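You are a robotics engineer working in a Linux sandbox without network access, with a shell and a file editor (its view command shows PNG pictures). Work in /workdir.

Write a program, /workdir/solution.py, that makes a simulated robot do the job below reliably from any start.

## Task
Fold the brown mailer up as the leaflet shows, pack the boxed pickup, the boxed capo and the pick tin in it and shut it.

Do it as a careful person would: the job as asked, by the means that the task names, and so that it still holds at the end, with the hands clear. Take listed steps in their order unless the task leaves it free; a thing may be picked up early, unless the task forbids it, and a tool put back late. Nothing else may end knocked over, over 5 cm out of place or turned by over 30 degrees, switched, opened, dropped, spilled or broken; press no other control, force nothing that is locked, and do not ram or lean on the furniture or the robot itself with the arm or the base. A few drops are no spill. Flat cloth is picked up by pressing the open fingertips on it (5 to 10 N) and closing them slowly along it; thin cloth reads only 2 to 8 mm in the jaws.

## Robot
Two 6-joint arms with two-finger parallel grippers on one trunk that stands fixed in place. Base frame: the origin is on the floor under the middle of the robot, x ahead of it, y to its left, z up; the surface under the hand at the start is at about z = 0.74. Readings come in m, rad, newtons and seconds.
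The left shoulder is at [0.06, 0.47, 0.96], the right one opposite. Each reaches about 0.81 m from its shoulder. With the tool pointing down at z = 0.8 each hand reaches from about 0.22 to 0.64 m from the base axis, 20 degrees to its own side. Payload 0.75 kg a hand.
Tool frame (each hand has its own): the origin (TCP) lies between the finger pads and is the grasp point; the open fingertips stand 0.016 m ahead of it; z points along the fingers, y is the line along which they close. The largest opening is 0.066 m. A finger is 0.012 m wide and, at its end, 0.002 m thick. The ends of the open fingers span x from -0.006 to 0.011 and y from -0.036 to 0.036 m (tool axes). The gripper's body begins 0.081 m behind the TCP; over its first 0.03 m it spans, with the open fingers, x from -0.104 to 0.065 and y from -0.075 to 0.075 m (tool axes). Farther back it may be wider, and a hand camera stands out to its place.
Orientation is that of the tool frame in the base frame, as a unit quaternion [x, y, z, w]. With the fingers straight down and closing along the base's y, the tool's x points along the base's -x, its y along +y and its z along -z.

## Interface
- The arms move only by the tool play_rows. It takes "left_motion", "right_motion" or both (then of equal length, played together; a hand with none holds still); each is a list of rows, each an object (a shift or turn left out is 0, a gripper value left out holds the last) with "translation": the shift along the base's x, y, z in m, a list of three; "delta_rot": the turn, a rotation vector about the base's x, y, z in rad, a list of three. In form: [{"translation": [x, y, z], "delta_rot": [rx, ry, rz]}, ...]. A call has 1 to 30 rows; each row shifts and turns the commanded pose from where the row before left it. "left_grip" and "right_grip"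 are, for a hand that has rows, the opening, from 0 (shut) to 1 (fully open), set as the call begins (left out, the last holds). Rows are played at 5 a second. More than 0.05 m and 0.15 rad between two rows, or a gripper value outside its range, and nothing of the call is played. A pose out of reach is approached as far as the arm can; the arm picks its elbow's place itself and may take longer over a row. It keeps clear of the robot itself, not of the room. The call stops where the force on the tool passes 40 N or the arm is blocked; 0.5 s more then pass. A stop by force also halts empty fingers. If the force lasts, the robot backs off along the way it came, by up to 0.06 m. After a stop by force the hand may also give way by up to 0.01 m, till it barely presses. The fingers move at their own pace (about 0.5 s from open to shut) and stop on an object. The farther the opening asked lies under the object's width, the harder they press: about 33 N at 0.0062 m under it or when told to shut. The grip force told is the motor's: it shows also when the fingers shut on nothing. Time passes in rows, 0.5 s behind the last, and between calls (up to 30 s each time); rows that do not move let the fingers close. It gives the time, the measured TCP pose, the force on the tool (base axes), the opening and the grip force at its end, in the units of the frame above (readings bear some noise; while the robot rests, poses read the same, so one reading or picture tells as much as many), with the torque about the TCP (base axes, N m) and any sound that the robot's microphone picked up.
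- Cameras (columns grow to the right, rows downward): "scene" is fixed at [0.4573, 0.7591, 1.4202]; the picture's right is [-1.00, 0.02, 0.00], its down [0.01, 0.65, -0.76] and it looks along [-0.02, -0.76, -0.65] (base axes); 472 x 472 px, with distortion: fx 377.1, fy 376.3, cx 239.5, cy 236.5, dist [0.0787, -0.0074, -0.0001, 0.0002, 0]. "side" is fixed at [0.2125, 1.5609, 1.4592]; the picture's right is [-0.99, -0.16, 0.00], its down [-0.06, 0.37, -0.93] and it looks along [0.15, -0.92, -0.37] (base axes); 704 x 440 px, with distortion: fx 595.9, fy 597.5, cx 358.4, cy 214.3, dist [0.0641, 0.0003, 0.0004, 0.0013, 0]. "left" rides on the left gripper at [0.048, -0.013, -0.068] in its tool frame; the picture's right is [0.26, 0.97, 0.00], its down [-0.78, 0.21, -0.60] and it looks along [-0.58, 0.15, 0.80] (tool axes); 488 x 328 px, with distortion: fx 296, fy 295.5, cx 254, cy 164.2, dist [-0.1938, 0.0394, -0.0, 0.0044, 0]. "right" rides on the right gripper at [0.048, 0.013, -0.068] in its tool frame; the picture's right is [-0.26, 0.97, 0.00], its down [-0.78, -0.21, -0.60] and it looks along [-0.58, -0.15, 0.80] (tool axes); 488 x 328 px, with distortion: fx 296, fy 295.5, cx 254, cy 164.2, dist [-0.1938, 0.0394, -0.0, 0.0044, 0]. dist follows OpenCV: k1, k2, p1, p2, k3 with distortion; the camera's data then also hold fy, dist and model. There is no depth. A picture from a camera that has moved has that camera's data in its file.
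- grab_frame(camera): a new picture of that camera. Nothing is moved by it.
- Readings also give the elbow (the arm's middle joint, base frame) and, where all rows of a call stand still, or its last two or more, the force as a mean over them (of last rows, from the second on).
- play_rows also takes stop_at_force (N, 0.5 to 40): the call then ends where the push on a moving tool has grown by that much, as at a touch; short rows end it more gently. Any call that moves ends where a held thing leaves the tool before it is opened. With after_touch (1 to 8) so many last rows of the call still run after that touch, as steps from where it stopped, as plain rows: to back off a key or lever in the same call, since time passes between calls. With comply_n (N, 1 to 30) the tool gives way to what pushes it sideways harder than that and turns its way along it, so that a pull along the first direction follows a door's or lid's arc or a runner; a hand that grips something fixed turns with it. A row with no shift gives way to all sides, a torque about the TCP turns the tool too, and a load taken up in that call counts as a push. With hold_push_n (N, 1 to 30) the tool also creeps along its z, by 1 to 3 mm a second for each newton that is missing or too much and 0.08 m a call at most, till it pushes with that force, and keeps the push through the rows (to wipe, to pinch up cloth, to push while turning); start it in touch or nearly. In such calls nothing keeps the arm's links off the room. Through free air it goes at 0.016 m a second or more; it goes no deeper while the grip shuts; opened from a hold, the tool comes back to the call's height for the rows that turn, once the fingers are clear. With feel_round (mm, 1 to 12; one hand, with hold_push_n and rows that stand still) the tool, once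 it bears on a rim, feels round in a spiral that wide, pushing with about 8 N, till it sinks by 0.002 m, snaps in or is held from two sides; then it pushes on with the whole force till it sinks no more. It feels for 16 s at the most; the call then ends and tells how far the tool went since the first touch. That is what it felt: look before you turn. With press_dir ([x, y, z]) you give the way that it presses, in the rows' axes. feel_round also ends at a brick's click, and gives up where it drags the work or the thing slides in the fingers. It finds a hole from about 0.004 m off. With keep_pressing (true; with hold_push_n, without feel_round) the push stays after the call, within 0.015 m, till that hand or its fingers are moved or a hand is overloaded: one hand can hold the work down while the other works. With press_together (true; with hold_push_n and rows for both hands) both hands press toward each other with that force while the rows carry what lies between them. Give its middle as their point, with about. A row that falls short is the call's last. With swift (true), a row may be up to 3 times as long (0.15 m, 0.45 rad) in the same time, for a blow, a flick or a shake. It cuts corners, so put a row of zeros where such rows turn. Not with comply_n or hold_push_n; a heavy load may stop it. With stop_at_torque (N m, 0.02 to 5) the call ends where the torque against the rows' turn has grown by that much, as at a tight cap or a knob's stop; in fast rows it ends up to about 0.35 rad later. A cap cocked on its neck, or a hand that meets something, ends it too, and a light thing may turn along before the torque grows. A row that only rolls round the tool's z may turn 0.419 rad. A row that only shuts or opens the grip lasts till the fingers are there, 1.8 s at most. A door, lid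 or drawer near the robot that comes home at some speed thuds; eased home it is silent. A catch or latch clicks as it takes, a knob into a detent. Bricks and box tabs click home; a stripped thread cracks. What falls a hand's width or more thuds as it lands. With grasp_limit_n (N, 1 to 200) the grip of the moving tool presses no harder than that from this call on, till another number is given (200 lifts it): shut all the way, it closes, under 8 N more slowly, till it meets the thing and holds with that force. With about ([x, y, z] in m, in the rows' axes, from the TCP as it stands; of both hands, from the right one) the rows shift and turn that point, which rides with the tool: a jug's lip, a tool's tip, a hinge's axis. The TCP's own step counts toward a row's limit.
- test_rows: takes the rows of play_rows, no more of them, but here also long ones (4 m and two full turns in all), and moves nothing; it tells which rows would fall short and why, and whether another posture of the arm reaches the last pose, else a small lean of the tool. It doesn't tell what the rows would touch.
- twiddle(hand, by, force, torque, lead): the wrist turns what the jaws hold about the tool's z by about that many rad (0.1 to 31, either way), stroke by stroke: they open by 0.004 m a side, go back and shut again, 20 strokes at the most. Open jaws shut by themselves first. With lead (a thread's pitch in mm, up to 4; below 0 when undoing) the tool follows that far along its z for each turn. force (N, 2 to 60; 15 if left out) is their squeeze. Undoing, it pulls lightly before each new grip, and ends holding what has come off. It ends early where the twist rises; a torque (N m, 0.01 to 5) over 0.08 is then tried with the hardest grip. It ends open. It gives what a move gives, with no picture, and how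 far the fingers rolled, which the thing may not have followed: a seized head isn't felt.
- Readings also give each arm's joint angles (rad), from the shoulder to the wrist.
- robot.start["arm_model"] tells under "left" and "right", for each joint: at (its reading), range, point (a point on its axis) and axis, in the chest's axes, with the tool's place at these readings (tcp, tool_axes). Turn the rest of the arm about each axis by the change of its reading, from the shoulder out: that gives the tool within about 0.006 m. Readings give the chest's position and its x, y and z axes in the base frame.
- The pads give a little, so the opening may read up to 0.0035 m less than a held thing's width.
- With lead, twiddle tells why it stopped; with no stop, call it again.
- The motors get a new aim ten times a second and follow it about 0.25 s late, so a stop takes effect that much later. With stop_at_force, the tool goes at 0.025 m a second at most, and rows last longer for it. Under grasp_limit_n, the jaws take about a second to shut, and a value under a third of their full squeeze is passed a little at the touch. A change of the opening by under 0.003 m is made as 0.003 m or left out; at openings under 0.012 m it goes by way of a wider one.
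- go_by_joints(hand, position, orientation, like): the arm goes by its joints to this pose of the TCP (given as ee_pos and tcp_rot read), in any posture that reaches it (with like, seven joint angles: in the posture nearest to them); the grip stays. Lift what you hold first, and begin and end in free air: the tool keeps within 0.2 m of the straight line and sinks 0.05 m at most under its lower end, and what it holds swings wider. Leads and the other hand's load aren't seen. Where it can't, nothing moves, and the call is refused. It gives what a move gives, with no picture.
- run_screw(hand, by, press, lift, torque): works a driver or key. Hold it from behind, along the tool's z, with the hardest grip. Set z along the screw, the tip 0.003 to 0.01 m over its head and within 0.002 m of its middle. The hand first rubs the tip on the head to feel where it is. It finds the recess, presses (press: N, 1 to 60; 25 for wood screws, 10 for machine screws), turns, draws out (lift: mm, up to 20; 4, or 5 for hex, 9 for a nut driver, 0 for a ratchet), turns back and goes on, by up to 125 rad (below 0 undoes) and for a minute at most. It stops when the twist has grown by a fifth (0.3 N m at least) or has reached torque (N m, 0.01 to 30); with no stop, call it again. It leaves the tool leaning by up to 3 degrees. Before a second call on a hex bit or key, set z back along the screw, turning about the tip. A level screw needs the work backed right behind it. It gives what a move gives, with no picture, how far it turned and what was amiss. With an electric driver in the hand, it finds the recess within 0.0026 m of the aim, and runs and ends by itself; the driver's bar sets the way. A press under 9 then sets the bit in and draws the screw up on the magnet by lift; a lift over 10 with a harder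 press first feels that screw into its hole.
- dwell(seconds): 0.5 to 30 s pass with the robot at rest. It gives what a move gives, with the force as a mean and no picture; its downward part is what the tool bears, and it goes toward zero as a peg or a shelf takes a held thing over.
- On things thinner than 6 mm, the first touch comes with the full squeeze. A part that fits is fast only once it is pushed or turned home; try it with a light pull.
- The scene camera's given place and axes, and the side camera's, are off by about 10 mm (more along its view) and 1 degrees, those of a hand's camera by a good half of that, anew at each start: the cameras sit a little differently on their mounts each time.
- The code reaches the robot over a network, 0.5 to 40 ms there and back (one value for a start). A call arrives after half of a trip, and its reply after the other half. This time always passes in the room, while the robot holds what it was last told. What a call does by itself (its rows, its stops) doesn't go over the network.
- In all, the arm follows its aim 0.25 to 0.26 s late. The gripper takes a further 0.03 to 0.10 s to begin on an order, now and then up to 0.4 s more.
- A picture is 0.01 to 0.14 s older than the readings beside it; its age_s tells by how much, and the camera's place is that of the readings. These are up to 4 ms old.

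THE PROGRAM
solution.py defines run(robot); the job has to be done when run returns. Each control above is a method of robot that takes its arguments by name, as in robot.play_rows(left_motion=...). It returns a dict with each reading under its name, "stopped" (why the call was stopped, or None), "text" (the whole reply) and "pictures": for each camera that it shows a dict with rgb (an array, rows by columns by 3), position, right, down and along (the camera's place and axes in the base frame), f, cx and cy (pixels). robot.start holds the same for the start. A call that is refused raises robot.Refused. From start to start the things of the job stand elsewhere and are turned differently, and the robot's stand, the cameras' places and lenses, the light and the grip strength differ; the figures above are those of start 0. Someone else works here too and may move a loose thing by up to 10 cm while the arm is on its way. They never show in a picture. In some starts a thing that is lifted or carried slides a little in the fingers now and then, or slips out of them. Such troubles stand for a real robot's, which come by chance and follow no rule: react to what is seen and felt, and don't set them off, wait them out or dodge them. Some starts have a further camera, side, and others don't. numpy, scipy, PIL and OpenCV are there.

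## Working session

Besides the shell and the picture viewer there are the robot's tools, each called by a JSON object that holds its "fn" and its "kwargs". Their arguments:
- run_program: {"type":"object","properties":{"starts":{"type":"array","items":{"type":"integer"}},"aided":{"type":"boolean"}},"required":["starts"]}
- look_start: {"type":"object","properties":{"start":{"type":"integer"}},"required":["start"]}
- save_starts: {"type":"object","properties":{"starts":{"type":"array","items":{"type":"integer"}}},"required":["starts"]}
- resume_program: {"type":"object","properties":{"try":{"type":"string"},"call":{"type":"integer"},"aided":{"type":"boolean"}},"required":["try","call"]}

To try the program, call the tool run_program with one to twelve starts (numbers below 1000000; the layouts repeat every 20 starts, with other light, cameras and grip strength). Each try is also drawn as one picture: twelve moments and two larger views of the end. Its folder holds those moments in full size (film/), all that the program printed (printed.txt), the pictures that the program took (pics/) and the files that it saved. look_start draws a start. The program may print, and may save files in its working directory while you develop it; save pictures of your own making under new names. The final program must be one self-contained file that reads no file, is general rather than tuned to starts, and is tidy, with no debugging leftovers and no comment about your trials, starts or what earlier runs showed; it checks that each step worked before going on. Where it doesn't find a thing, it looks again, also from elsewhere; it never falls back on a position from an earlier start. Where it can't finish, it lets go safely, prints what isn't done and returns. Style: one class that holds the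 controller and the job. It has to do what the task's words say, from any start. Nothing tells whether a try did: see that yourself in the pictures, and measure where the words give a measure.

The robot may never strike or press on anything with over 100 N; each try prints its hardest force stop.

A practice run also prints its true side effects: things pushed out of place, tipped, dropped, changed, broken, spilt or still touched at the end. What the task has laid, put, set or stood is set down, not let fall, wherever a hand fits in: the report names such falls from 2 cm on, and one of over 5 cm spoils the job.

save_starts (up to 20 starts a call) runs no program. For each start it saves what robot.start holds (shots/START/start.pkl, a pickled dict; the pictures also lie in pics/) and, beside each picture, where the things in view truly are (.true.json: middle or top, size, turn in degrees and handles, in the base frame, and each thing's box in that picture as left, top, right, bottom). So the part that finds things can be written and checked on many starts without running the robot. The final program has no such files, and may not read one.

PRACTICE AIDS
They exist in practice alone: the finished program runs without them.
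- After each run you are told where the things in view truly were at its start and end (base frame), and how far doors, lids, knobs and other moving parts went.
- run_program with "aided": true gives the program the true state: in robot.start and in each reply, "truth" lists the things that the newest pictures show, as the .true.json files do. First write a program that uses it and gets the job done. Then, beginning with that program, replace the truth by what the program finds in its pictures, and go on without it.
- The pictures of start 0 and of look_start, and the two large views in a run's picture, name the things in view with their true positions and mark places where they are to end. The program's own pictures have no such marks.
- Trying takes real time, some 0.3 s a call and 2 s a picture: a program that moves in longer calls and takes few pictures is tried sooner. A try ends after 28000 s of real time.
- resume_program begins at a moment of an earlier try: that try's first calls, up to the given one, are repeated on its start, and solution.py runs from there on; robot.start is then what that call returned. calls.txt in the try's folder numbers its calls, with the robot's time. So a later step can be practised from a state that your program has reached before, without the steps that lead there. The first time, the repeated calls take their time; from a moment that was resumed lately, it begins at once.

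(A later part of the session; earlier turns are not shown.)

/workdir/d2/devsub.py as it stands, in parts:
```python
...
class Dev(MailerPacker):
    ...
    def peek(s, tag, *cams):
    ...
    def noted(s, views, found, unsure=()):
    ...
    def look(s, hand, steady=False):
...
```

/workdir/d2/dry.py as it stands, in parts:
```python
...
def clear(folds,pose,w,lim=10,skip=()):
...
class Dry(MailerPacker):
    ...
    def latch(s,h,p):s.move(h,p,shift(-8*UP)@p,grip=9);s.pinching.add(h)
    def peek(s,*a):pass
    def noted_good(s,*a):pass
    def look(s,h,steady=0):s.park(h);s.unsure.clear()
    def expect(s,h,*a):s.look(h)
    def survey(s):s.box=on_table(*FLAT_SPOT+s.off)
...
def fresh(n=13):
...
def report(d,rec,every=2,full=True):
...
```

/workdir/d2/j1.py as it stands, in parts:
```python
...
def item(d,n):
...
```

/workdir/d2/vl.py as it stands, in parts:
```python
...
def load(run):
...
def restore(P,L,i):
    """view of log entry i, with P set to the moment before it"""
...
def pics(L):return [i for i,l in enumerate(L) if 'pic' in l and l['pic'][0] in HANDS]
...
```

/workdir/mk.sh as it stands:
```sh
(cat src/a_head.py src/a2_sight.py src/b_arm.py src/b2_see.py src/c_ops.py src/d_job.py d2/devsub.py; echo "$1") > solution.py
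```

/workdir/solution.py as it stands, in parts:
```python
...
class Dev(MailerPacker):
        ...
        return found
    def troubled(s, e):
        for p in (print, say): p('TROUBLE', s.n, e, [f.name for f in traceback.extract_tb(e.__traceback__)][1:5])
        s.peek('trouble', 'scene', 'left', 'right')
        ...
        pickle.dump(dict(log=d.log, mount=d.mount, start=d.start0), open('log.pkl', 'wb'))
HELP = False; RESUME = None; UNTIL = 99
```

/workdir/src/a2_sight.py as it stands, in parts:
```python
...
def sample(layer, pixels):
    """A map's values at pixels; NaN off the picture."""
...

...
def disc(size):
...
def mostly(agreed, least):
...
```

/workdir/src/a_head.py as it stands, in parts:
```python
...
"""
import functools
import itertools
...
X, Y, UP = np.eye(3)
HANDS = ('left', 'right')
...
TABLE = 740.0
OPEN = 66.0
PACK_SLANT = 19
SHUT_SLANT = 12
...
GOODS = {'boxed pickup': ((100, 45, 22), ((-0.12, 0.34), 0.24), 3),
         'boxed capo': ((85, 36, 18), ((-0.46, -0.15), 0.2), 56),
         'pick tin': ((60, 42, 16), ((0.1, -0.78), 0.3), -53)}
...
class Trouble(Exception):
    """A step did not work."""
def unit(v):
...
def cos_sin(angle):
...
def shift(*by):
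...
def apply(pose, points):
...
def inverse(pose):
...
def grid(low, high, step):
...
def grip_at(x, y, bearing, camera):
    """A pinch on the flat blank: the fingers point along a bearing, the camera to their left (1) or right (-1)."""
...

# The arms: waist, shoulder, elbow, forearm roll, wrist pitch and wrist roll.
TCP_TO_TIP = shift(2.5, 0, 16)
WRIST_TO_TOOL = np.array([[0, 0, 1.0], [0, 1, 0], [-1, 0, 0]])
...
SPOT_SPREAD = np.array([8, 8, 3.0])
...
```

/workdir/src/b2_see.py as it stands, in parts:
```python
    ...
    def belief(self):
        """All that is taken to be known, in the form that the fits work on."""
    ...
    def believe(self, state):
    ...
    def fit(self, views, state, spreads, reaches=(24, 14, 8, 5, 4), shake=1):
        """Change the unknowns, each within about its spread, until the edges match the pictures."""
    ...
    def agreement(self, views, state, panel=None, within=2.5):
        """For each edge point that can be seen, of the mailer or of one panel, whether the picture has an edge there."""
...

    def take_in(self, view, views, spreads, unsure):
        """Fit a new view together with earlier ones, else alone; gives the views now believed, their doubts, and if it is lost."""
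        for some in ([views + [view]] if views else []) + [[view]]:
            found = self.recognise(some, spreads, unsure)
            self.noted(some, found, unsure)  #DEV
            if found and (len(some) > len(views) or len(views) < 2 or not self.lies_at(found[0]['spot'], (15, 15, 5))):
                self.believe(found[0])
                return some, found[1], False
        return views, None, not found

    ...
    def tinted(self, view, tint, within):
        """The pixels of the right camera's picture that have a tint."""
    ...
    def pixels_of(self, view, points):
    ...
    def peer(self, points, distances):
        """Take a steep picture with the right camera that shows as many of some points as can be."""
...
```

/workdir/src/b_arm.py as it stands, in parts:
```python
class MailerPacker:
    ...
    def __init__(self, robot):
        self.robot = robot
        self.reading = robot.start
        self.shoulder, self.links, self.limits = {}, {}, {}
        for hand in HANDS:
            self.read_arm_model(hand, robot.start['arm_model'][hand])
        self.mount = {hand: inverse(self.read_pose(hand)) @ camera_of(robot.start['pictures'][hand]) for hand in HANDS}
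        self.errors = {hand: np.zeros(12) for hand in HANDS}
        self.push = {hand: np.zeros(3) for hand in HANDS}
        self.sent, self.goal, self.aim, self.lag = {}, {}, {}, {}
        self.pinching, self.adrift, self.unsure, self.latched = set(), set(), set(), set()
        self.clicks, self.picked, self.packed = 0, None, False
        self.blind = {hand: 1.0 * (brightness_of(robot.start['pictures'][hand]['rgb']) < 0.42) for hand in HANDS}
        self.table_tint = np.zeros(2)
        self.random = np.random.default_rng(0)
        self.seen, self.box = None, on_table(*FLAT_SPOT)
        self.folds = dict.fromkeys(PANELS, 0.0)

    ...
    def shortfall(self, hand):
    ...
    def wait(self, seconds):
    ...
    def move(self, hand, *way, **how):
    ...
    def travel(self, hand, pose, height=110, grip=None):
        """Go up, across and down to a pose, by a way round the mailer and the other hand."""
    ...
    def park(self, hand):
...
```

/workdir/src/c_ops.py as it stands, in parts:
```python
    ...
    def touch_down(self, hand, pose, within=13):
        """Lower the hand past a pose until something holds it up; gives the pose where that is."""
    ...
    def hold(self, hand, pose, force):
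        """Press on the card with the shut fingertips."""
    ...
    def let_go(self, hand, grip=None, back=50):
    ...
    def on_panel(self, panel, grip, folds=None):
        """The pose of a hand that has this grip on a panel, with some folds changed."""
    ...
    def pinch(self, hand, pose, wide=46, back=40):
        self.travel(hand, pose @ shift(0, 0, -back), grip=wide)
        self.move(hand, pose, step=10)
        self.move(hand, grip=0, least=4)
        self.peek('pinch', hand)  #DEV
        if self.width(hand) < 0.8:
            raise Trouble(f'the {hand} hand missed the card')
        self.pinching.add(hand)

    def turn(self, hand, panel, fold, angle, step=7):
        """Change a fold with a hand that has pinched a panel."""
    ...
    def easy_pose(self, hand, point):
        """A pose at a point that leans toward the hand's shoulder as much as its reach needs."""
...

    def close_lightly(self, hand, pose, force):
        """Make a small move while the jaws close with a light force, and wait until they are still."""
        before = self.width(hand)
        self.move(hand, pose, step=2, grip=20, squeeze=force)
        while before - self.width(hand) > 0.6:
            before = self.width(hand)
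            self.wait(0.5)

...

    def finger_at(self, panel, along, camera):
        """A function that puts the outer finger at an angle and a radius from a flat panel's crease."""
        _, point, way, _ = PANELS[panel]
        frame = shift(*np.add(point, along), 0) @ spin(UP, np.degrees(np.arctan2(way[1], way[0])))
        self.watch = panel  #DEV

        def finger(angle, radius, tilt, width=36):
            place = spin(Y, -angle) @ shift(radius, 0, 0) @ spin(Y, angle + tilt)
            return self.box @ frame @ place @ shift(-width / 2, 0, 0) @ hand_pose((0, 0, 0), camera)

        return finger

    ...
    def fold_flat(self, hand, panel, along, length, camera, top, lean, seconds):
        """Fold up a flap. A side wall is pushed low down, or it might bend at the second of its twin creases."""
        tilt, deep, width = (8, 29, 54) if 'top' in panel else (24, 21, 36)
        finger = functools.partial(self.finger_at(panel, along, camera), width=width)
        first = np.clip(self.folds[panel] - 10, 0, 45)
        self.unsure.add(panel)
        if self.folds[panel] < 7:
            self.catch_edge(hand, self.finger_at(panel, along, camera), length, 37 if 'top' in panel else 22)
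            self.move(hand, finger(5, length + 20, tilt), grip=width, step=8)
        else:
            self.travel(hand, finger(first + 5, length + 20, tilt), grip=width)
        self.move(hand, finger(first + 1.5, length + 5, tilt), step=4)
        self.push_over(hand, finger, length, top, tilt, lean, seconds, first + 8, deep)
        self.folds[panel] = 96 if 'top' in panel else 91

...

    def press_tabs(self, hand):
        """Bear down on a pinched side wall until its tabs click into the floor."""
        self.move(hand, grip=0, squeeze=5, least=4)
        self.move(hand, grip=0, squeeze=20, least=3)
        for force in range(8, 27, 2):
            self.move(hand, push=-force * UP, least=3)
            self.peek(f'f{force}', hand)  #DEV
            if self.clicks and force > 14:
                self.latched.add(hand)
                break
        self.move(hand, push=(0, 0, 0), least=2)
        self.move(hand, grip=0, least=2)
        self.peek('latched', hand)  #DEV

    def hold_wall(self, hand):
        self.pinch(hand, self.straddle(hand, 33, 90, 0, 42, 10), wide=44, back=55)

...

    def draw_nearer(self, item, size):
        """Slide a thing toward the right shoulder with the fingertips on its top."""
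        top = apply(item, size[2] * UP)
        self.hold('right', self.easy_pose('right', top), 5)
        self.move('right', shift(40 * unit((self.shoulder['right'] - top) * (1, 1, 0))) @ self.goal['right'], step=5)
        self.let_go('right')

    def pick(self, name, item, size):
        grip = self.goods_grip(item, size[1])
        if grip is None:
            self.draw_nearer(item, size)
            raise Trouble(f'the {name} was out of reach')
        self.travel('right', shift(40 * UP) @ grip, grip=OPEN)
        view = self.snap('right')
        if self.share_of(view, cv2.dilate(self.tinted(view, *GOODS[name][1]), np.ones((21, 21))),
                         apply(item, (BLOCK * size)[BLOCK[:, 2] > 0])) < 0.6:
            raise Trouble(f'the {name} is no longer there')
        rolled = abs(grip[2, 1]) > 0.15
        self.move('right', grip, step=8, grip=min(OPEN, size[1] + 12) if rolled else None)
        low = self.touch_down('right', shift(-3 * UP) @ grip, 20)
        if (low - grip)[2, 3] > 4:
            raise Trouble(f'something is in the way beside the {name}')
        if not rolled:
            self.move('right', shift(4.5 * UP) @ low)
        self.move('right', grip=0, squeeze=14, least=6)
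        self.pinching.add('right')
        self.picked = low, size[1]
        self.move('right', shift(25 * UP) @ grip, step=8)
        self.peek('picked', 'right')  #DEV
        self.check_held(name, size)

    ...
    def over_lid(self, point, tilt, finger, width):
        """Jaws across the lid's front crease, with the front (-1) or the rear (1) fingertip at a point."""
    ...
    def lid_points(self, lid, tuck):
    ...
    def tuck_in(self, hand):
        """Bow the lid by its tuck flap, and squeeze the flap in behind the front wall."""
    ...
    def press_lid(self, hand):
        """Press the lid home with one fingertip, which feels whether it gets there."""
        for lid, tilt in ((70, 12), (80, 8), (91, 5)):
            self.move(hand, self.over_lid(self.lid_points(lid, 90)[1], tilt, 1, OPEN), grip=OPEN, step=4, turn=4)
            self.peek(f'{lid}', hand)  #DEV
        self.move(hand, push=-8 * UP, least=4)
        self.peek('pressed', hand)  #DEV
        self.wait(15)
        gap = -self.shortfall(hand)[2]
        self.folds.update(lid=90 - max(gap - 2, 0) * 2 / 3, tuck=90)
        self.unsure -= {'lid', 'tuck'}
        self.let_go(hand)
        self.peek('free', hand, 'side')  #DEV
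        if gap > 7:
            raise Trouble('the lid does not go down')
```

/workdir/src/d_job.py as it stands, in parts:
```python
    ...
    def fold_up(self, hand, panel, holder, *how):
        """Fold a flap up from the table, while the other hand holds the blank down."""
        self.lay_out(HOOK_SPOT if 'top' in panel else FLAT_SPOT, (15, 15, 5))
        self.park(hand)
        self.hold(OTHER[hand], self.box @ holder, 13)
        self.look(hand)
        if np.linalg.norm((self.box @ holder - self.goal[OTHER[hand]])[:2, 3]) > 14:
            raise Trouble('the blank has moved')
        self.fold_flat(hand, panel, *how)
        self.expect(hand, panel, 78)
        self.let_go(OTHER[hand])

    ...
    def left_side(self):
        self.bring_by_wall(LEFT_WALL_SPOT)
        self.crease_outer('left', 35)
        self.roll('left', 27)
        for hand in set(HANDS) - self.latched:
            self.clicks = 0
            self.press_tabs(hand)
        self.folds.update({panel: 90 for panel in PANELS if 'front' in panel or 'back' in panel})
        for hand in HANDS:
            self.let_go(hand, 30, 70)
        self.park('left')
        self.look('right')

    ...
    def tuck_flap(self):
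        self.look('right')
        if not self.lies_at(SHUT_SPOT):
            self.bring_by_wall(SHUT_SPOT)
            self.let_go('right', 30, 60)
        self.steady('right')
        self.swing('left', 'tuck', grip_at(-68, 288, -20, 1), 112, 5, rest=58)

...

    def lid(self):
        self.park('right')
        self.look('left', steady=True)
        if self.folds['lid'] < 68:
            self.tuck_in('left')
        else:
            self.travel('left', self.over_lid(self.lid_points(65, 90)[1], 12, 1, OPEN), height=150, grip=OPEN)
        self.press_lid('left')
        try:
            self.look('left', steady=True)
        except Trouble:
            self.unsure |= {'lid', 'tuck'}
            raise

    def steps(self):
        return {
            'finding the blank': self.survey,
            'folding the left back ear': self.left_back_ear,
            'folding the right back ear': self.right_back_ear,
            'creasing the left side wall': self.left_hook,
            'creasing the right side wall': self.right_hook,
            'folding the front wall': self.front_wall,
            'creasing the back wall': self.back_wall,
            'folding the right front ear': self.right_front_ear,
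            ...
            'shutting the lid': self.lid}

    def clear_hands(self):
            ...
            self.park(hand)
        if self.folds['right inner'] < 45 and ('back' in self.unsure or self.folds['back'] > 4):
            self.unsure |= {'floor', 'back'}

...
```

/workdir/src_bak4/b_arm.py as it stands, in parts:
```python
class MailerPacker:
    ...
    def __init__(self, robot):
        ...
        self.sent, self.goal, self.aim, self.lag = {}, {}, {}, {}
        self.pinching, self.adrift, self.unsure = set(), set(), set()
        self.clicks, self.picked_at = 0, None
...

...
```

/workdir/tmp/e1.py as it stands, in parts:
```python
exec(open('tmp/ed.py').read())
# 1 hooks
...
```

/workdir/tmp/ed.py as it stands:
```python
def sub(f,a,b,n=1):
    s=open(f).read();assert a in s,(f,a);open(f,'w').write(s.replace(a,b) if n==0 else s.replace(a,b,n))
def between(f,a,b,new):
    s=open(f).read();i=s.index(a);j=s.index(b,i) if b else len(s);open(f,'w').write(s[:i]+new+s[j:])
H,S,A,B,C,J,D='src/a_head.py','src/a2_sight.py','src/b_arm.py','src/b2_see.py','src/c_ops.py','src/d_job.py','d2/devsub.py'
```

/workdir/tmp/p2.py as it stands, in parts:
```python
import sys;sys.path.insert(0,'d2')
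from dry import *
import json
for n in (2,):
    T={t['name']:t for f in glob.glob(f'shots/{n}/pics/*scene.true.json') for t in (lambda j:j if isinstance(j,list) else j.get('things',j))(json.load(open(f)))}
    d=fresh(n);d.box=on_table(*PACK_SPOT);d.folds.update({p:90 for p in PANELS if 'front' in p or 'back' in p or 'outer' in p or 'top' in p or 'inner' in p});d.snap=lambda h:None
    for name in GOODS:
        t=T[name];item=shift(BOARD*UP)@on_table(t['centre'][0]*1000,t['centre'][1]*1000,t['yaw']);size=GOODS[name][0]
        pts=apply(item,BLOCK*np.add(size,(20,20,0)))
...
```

```bash
cd /workdir; cat > tmp/e2.py <<'E'
exec(open('tmp/ed.py').read())
between(C,"    def close_lightly(","    def finger_at(",'''    def close_lightly(self, hand, pose, width, force):
        """Make a small move while the jaws close with a light force, and wait until they are still."""
        before = self.width(hand)
        self.move(hand, pose, step=2, grip=width, squeeze=force)
        while before - self.width(hand) > 0.6:
            before = self.width(hand)
            self.wait(0.5)

    def lift_edge(self, hand, finger, length, enough, force):
        """Lead the fingertip up with the edge that it bears on, easing the squeeze lest the panel buckle; tells if it came along."""
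        width, lift = self.width(hand), 0
        off = self.goal[hand] @ inverse(finger(3, length, EDGE_TILT, width))
        for angle in np.arange(5.5, enough + 3, 2.5):
            pose = shift(lift * UP) @ off @ finger(angle, length, EDGE_TILT + max(0, angle - 20) / 3, width)
            self.close_lightly(hand, pose, width - 11, force * min(1, 26 / angle))
            lift = 0.6 * self.shortfall(hand)[2] + 0.4 * lift
            self.line.append(f'{angle:.0f}:{self.now.get(self.watch, 0):.0f}/{self.width(hand):.0f}/{self.reading[hand + "_gripper_force"]:.1f}')  #DEV
            closed = width - self.width(hand)
            slipped = closed > 8 and self.reading[hand + '_gripper_force'] < 0.7
            if slipped or cos_sin(angle)[0] - closed / 2 / length < cos_sin(enough)[0]:
                break
        self.move(hand, grip=OPEN, least=2)
        self.move(hand, finger(angle, length + 10, 15, OPEN), finger(10, length + 10, 15, OPEN), step=10)
        self.peek('caught', hand)  #DEV
        return not slipped

    def catch_edge(self, hand, finger, length, enough):
        """Bend a flat panel past its springy range by the friction of one fingertip, which the jaws keep on its edge."""
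        for attempt, force in enumerate((3.5, 4, 3)):
            outside = finger(0, length + 5, EDGE_TILT, OPEN)
            self.travel(hand, shift(9 * UP) @ outside, height=15 if attempt else 90, grip=OPEN)
            self.box = shift(UP * (self.touch_down(hand, outside) - outside)[2, 3]) @ self.box
            for rise in np.arange(-1.5, 4.5, 0.8):
                self.close_lightly(hand, shift(rise * UP) @ finger(0, length, EDGE_TILT, OPEN), 20, force)
            if self.lift_edge(hand, finger, length, enough, force):
                return
        raise Trouble('the edge did not come up')

''')
sub(H,"PACK_SLANT = 19","EDGE_TILT = 7\nPACK_SLANT = 19")
sub(C,"37 if 'top' in panel else 22","40 if 'top' in panel else 29")
sub(J,"self.box @ holder, 13)","self.box @ holder, 8 if panel == 'right top' else 13)")
# lid
sub(C,'''        for lid, tilt in ((70, 12), (80, 8), (91, 5)):
            self.move(hand, self.over_lid(self.lid_points(lid, 90)[1], tilt, 1, OPEN), grip=OPEN, step=4, turn=4)''','''        for lid, tilt, width in ((73, 24, 46), (78, 12, 56), (84, 7, OPEN), (91, 5, OPEN)):
            self.move(hand, self.over_lid(self.lid_points(lid, 90)[1], tilt, 1, width), grip=width, step=4, turn=4)''')
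sub(C,'''        gap = -self.shortfall(hand)[2]
        self.folds.update(lid=90 - max(gap - 2, 0) * 2 / 3, tuck=90)
        self.unsure -= {'lid', 'tuck'}
        self.let_go(hand)
        self.peek('free', hand, 'side')  #DEV
        if gap > 7:
            raise Trouble('the lid does not go down')''','''        gap = -self.shortfall(hand)[2]
        self.let_go(hand)
        self.peek('free', hand)  #DEV
        return gap < 7

    def reopen(self, hand):
        """Bend a half shut lid back by its flap, so that it stands upright again."""
        self.pinch(hand, self.on_panel('tuck', TUCK_GRIP), wide=40)
        self.turn(hand, 'tuck', 'lid', -35)
        self.peek('bent back', hand)  #DEV
        self.wait(8)
        self.turn(hand, 'tuck', 'lid', 0)
        self.let_go(hand, 25)
        self.peek('reopened', hand)  #DEV''')
sub(C,'"""Press the lid home with one fingertip, which feels whether it gets there."""','"""Press the lid home with the rear fingertip while the front one lets the flap go; tells whether it got there."""')
sub(H,"\n# The arms:","TUCK_GRIP = grip_at(-68, 288, -20, 1)\n\n# The arms:")
sub(J,"grip_at(-68, 288, -20, 1)","TUCK_GRIP")
between(J,"    def lid(self):","    def steps(",'''    def lid(self):
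        self.park('right')
        self.look('left', steady=True)
        if 20 < self.folds['lid'] < 66:
            self.folds['tuck'] = 56
            self.reopen('left')
            self.look('left')
        if self.folds['lid'] < 66:
            self.tuck_in('left')
        else:
            self.travel('left', self.over_lid(self.lid_points(65, 90)[1], 12, 1, OPEN), height=150, grip=OPEN)
        home = self.press_lid('left')
        self.see_lid('left')
        if not home or self.folds['lid'] < 84:
            raise Trouble('the lid does not stay down')

''')
sub(B,"    def take_in(",'''    def see_lid(self, hand):
        """Look whether the lid has stayed down, or has sprung back with its flap out."""
        self.folds.update(lid=55, tuck=56)
        spreads, views = {'spot': SPOT_SPREAD, 'lid': np.array([8.0]), 'tuck': np.array([8.0])}, []
        for _ in range(2):
            views.append(self.view(hand, spreads, ('spot', 'lid'), views))
        self.believe(self.likeliest(views, spreads))
        self.noted(views, (self.seen, {'spot': np.zeros(3), 'lid': [0], 'tuck': [0]}), ('lid', 'tuck'))  #DEV
        if not mostly(self.agreement(views, self.seen), 60):
            raise Trouble('the lid is not to be seen')
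        self.unsure.clear()

    def likeliest(self, views, spreads):
        states = [self.fit(views, {**self.belief(), 'lid': np.array([lid]), 'tuck': np.array([tuck])}, spreads)[0]
                  for lid, tuck in ((90.0, 90.0), (75.0, 98.0), (58.0, 56.0), (42.0, 56.0))]
        return max(states, key=lambda state: (self.agreement(views, state) - 0.5).sum())

    def take_in(''')
# room beside the goods
between(C,"    def draw_nearer(","    def pick(",'''    def shove(self, top, by):
        """Slide a thing with the right fingertips on its top."""
        self.hold('right', self.easy_pose('right', top), 5)
        self.move('right', shift(by) @ self.goal['right'], step=5)
        self.let_go('right')

    def make_room(self, name, item, size):
        """Slide aside another of the goods, if it lies so near that no finger fits between."""
        beside = np.array([[apply(item, (x, side * (size[1] / 2 + y), 17)) for x, y in grid((-36, 6), (36, 42), 6)] for side in (-1, 1)])
        view, mask = self.peer(np.vstack(beside), (200, 300)), 0
        for other in list(GOODS)[list(GOODS).index(name) + 1:]:
            mask = mask | self.tinted(view, *GOODS[other][1])
        taken = sample(cv2.dilate(1.0 * mask + np.zeros_like(view['brightness']), disc(7)), self.pixels_of(view, beside)) > 0.5
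        side = taken.sum(1).argmax()
        self.line.append(f'room {taken.sum(1)}')  #DEV
        if taken[side].sum() > 24:
            self.shove(beside[side, taken[side]].mean(0), (side - 0.5) * 40 * item[:3, 1])

''')
sub(C,"            self.draw_nearer(item, size)\n","            self.shove(apply(item, size[2] * UP), 30 * unit((self.shoulder['right'] - item[:3, 3]) * (1, 1, 0)))\n")
sub(C,"            raise Trouble(f'something is in the way beside","            self.let_go('right')\n            self.make_room(name, item, size)\n            raise Trouble(f'something is in the way beside")
# latch
sub(C,'''                self.pinching.add(hand)
                return self.press_tabs(hand)
''','''                if self.tabs_click(hand) or self.stays_rolled(hand):
                    self.move(hand, grip=0, least=3)
                    self.pinching.add(hand)
                    self.peek('latched', hand)  #DEV
                    return
                continue
''')
between(C,"    def press_tabs(","    def hold_wall(",'''    def tabs_click(self, hand):
        """Bear down on a pinched side wall; tells whether its tabs have clicked into the floor."""
        pose = self.goal[hand]
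        self.move(hand, grip=0, squeeze=5, least=4)
        self.move(hand, grip=0, squeeze=20, least=3)
        with contextlib.suppress(Trouble):
            for force in range(8, 27, 2):
                self.move(hand, push=-force * UP, least=3)
                self.peek(f'f{force}', hand)  #DEV
                if self.clicks and force > 14:
                    break
        self.move(hand, pose, push=(0, 0, 0), least=2)
        return self.clicks > 0

    def stays_rolled(self, hand):
        """Open the jaws and feel whether the inner wall has sprung away from the outer one."""
        self.move(hand, grip=26, least=4)
        self.close_lightly(hand, self.goal[hand], 0, 3)
        self.peek('felt', hand)  #DEV
        return self.width(hand) < 11

''')
sub(H,"import functools","import contextlib\nimport functools")
sub(J,'''        for hand in set(HANDS) - self.latched:
            self.clicks = 0
            self.press_tabs(hand)
''','')
sub(A,"self.pinching, self.adrift, self.unsure, self.latched = set(), set(), set(), set()","self.pinching, self.adrift, self.unsure = set(), set(), set()")
between(J,"        for hand in HANDS:\n            if self.goal[hand][2, 3] < TABLE + 260","        if self.folds['right inner'] < 45 and",'''        for hand in sorted(HANDS, key=lambda hand: hand in self.pinching or self.push[hand].any()):
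            if self.goal[hand][2, 3] < TABLE + 260:
                self.let_go(hand, min(self.width(hand) + 24, OPEN), 60)
            self.park(hand)
''')
E
python tmp/e2.py; cat > tmp/l2.py <<'E'
import sys,glob;sys.path.insert(0,'d2')
from vl import *
spreads={'spot': SPOT_SPREAD, 'lid': np.array([8.0]), 'tuck': np.array([8.0])}
for run in sys.argv[1:]:
    P,L=load(run);ck=pickle.load(open(glob.glob(f'runs/{run}*/ck_16.pkl')[0],'rb'));P.blind=ck['blind']
    first=[l['n'] for l in L if 'press_lid' in l['where']][0]
    I=[i for i in pics(L) if L[i]['n']>first and 'look' in L[i]['where']]
    for k in range(0,min(len(I),30),2):
        V=[restore(P,L,i) for i in I[k:k+2]];t=time.time();st=P.likeliest(V,spreads);now=V[-1]['noted'][-1]['now'];a=P.agreement(V,st)
        print(run[-3:],[v['n'] for v in V],f"L={st['lid'][0]:.0f}({now['lid']:.0f}) T={st['tuck'][0]:.0f}({now['tuck']:.0f}) {len(a)}:{a.mean():.2f} {time.time()-t:.1f}s")
E
python tmp/l2.py 071_start519 071_start400 071_start402 071_start416 071_start503 071_start505 071_start507 071_start510 071_start513 070_start401 070_start404 070_start408
```

```text
519 [1041, 1045] L=57(55) T=55(57) 438:0.93 0.3s
519 [1049, 1053] L=57(55) T=55(57) 470:0.96 0.3s
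519 [1057, 1061] L=57(55) T=55(57) 476:0.96 0.3s
519 [1077, 1083] L=57(55) T=57(57) 261:0.97 0.3s
519 [1118, 1122] L=58(55) T=53(53) 415:0.91 0.3s
519 [1126, 1130] L=58(55) T=52(53) 406:0.93 0.3s
519 [1134, 1138] L=58(55) T=52(53) 426:0.89 0.3s
519 [1154, 1160] L=58(55) T=51(53) 426:0.90 0.4s
519 [1195, 1199] L=58(55) T=52(53) 416:0.92 0.3s
519 [1203, 1207] L=58(55) T=51(53) 492:0.95 0.3s
519 [1211, 1215] L=58(55) T=53(53) 445:0.92 0.3s
519 [1231, 1237] L=58(55) T=52(53) 410:0.93 0.3s
519 [1272, 1276] L=57(55) T=62(63) 304:0.92 0.3s
519 [1280, 1284] L=58(55) T=62(63) 445:0.95 0.3s
519 [1288, 1292] L=58(55) T=61(63) 512:0.94 0.4s
400 [1018] L=85(91) T=98(88) 151:0.95 0.2s
402 [1284] L=87(91) T=99(88) 216:0.95 0.2s
416 [1078] L=68(91) T=105(88) 187:0.88 0.2s
503 [1250] L=78(91) T=98(88) 168:0.84 0.2s
505 [1078] L=87(91) T=100(88) 252:0.88 0.2s
507 [1045] L=86(91) T=90(88) 190:0.89 0.2s
510 [1151] L=88(91) T=99(88) 260:0.89 0.2s
513 [1142] L=88(91) T=98(88) 292:0.96 0.2s
401 [1149] L=85(91) T=98(88) 266:0.97 0.2s
404 [1086] L=86(91) T=99(88) 305:0.87 0.2s
408 [1128] L=87(91) T=99(88) 303:0.91 0.2s
```

```bash
cd /workdir; python - <<'E'
exec(open('tmp/ed.py').read())
sub(B,"((90.0, 90.0), (75.0, 98.0), (58.0, 56.0), (42.0, 56.0))","((90.0, 90.0), (58.0, 56.0), (42.0, 56.0))")
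sub(J,"self.folds['lid'] < 84:","self.folds['lid'] < 75:")
E
python tmp/l2.py 071_start400 071_start402 071_start416 071_start503 071_start505 071_start507 071_start510 071_start513 070_start401 070_start404 070_start408 070_start409 070_start412 070_start415 070_start417
python - <<'E'
exec(open('/workdir/tmp/ed.py').read())
f='/workdir/d2/dry.py'
sub(f,"    def peek(s,*a):pass\n","    def peek(s,*a):pass\n    def see_lid(s,h):s.folds.update(lid=90,tuck=90)\n    def lift_edge(s,*a):s.reading[a[0]+'_gripper_force']=2;return super().lift_edge(*a)\n")
open('/workdir/tmp/r1.py','w').write('''import sys;sys.path.insert(0,'d2')
from dry import *
d=fresh()
for i,(what,step) in enumerate(d.steps().items()):
    d.rec=[];step()
report(d,d.rec);print('--')
d.park('left');d.folds.update(lid=56,tuck=55);d.rec=[];d.lid();report(d,d.rec)
''')
E
python tmp/r1.py; python d2/dry.py 1 4
```

```text
400 [1018] L=54(91) T=56(88) 155:0.88 0.2s
402 [1284] L=87(91) T=91(88) 214:0.95 0.1s
416 [1078] L=45(91) T=56(88) 149:0.90 0.2s
503 [1250] L=91(91) T=90(88) 147:0.85 0.1s
505 [1078] L=87(91) T=92(88) 253:0.88 0.2s
507 [1045] L=86(91) T=89(88) 187:0.89 0.2s
510 [1151] L=90(91) T=90(88) 203:0.91 0.1s
513 [1142] L=93(91) T=90(88) 246:0.98 0.1s
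401 [1149] L=90(91) T=90(88) 227:1.00 0.2s
404 [1086] L=86(91) T=91(88) 293:0.86 0.2s
408 [1128] L=91(91) T=90(88) 211:0.95 0.2s
409 [1169] L=90(91) T=90(88) 187:0.99 0.2s
412 [1126] L=88(91) T=91(88) 263:0.92 0.1s
415 [1149] L=90(91) T=90(88) 183:0.99 0.1s
417 [1170] L=85(91) T=90(88) 313:0.96 0.2s
--
calls 197
```

```bash
cd /workdir; python - <<'E'
exec(open('tmp/ed.py').read())
sub(B,"(self.agreement(views, state) - 0.5).sum())\n\n    def take_in","(self.agreement(views, state) - 0.75).sum())\n\n    def take_in")
sub(D,"    def troubled(s, e):",'''    def fault(s, kind):
        m = [t for t in s.start0.get('truth') or [] if t['name'] == 'brown mailer']
        key = m and tuple(round(c * 1000) for c in m[0]['centre'][:2])
        if key and kind in INJECT.get(key, ()) and kind not in s.__dict__.setdefault('injected', set()):
            s.injected.add(kind); print('INJECT', kind, s.n); return True
    def press_lid(s, hand):
        if s.fault('tuck'): s.move(hand, shift(12 * UP) @ s.goal[hand], step=4); s.move(hand, grip=OPEN, least=4)
        return super().press_lid(hand)
    def latch(s, hand, pose):
        if s.fault(hand + ' roll'): s.move(hand, pose, grip=16, least=3); raise Trouble('injected')
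        return super().latch(hand, pose)
    def troubled(s, e):''')
sub(D,"HELP = False;","INJECT = {}; HELP = False;")
E
python tmp/l2.py 071_start400 071_start416; sh mk.sh "INJECT={(307,240):['tuck'],(318,37):['tuck'],(291,181):['right roll'],(364,233):['left roll']}"; python -c "import ast;ast.parse(open('solution.py').read())"; python - <<'E'
import sys;sys.path.insert(0,'/workdir/d2')
from vl import *
# make_room on a recorded picture: the capo moved next to the tin
P,L=load('071_start406');ck=pickle.load(open('/workdir/runs/071_start406/ck_11.pkl','rb'));P.table_tint=ck['table_tint'];P.blind=ck['blind'];P.line=[]
P.shove=lambda top,by:print('shove',top,by)
for i in pics(L):
    if 'good' in L[i] and L[i]['good'][1] and L[i]['n']>820:
        name,found=L[i]['good'];_,item,size=min(found,key=lambda f:f[0]);v=restore(P,L,i);P.peer=lambda *a:v
        P.make_room(name,item,size);print(L[i]['n'],name,P.line[-1])
E
rm -rf src_bak6; cp -r src src_bak6
```

```text
400 [1018] L=92(91) T=90(88) 132:0.94 0.2s
416 [1078] L=45(91) T=56(88) 149:0.90 0.2s
shove [ 372.8 -260.7  766. ] [19.4  4.7 -0. ]
844 boxed pickup room [37  0]
shove [ 371.1 -270.1  766. ] [19.1  5.9 -0. ]
848 boxed pickup room [32  0]
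893 boxed capo room [ 0 20]
898 boxed capo room [ 0 15]
shove [ 391.5 -253.8  766. ] [-19.6  -3.9   0. ]
925 boxed capo room [ 0 82]
shove [ 392.5 -258.3  766. ] [-19.1  -5.8   0. ]
929 boxed capo room [ 0 73]
shove [ 394.5 -259.3  766. ] [-19.2  -5.7   0. ]
958 boxed capo room [ 0 76]
shove [ 395.2 -258.7  766. ] [-19.2  -5.5   0. ]
962 boxed capo room [ 0 74]
shove [ 394.1 -257.1  766. ] [-19.3  -5.4   0. ]
990 boxed capo room [ 0 76]
shove [ 397.4 -256.2  766. ] [-19.3  -5.2   0. ]
994 boxed capo room [ 0 77]
shove [ 394.9 -256.   766. ] [-19.2  -5.6   0. ]
1022 boxed capo room [ 0 77]
shove [ 395.7 -255.7  766. ] [-19.3  -5.3   0. ]
1027 boxed capo room [ 0 78]
shove [ 400.7 -257.4  766. ] [-18.8  -6.8   0. ]
1055 boxed capo room [ 0 77]
shove [ 399.5 -256.2  766. ] [-18.9  -6.6   0. ]
1059 boxed capo room [ 0 77]
```

```bash
cd /workdir; cat mk.sh; wc -l src/*.py d2/devsub*; grep -n "def make_room" -A45 src/*.py | head -90
```

```text
(cat src/a_head.py src/a2_sight.py src/b_arm.py src/b2_see.py src/c_ops.py src/d_job.py d2/devsub.py; echo "$1") > solution.py
   149 src/a2_sight.py
   227 src/a_head.py
   388 src/b2_see.py
   259 src/b_arm.py
   451 src/c_ops.py
   297 src/d_job.py
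   126 d2/devsub.py
  1897 total
src/c_ops.py:312:    def make_room(self, name, item, size):
src/c_ops.py-313-        """Slide aside another of the goods, if it lies so near that no finger fits between."""
src/c_ops.py-314-        beside = np.array([[apply(item, (x, side * (size[1] / 2 + y), 17)) for x, y in grid((-36, 6), (36, 42), 6)] for side in (-1, 1)])
src/c_ops.py-315-        view, mask = self.peer(np.vstack(beside), (200, 300)), 0
src/c_ops.py-316-        for other in list(GOODS)[list(GOODS).index(name) + 1:]:
src/c_ops.py-317-            mask = mask | self.tinted(view, *GOODS[other][1])
src/c_ops.py-318-        taken = sample(cv2.dilate(1.0 * mask + np.zeros_like(view['brightness']), disc(7)), self.pixels_of(view, beside)) > 0.5
src/c_ops.py-319-        side = taken.sum(1).argmax()
src/c_ops.py-320-        self.line.append(f'room {taken.sum(1)}')  #DEV
src/c_ops.py-321-        if taken[side].sum() > 24:
src/c_ops.py-322-            self.shove(beside[side, taken[side]].mean(0), (side - 0.5) * 40 * item[:3, 1])
src/c_ops.py-323-
src/c_ops.py-324-    def pick(self, name, item, size):
src/c_ops.py-325-        grip = self.goods_grip(item, size[1])
src/c_ops.py-326-        if grip is None:
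src/c_ops.py-327-            self.shove(apply(item, size[2] * UP), 30 * unit((self.shoulder['right'] - item[:3, 3]) * (1, 1, 0)))
src/c_ops.py-328-            raise Trouble(f'the {name} was out of reach')
src/c_ops.py-329-        self.travel('right', shift(40 * UP) @ grip, grip=OPEN)
src/c_ops.py-330-        view = self.snap('right')
src/c_ops.py-331-        if self.share_of(view, cv2.dilate(self.tinted(view, *GOODS[name][1]), np.ones((21, 21))),
src/c_ops.py-332-                         apply(item, (BLOCK * size)[BLOCK[:, 2] > 0])) < 0.6:
src/c_ops.py-333-            raise Trouble(f'the {name} is no longer there')
src/c_ops.py-334-        rolled = abs(grip[2, 1]) > 0.15
src/c_ops.py-335-        self.move('right', grip, step=8, grip=min(OPEN, size[1] + 12) if rolled else None)
src/c_ops.py-336-        low = self.touch_down('right', shift(-3 * UP) @ grip, 20)
src/c_ops.py-337-        if (low - grip)[2, 3] > 4:
src/c_ops.py-338-            self.let_go('right')
src/c_ops.py-339-            self.make_room(name, item, size)
src/c_ops.py-340-            raise Trouble(f'something is in the way beside the {name}')
src/c_ops.py-341-        if not rolled:
src/c_ops.py-342-            self.move('right', shift(4.5 * UP) @ low)
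src/c_ops.py-343-        self.move('right', grip=0, squeeze=14, least=6)
src/c_ops.py-344-        self.pinching.add('right')
src/c_ops.py-345-        self.picked = low, size[1]
src/c_ops.py-346-        self.move('right', shift(25 * UP) @ grip, step=8)
src/c_ops.py-347-        self.peek('picked', 'right')  #DEV
src/c_ops.py-348-        self.check_held(name, size)
src/c_ops.py-349-
src/c_ops.py-350-    def check_held(self, name, size):
src/c_ops.py-351-        if abs(self.width('right') - size[1]) > 6:
src/c_ops.py-352-            raise Trouble(f'the {name} is not in the hand')
src/c_ops.py-353-
src/c_ops.py-354-    def set_down(self, pose):
src/c_ops.py-355-        """Lower what the right hand holds until it stands, and leave it there."""
src/c_ops.py-356-        self.move('right', shift(6 * UP) @ pose, step=10)
src/c_ops.py-357-        self.move('right', self.touch_down('right', pose))
```

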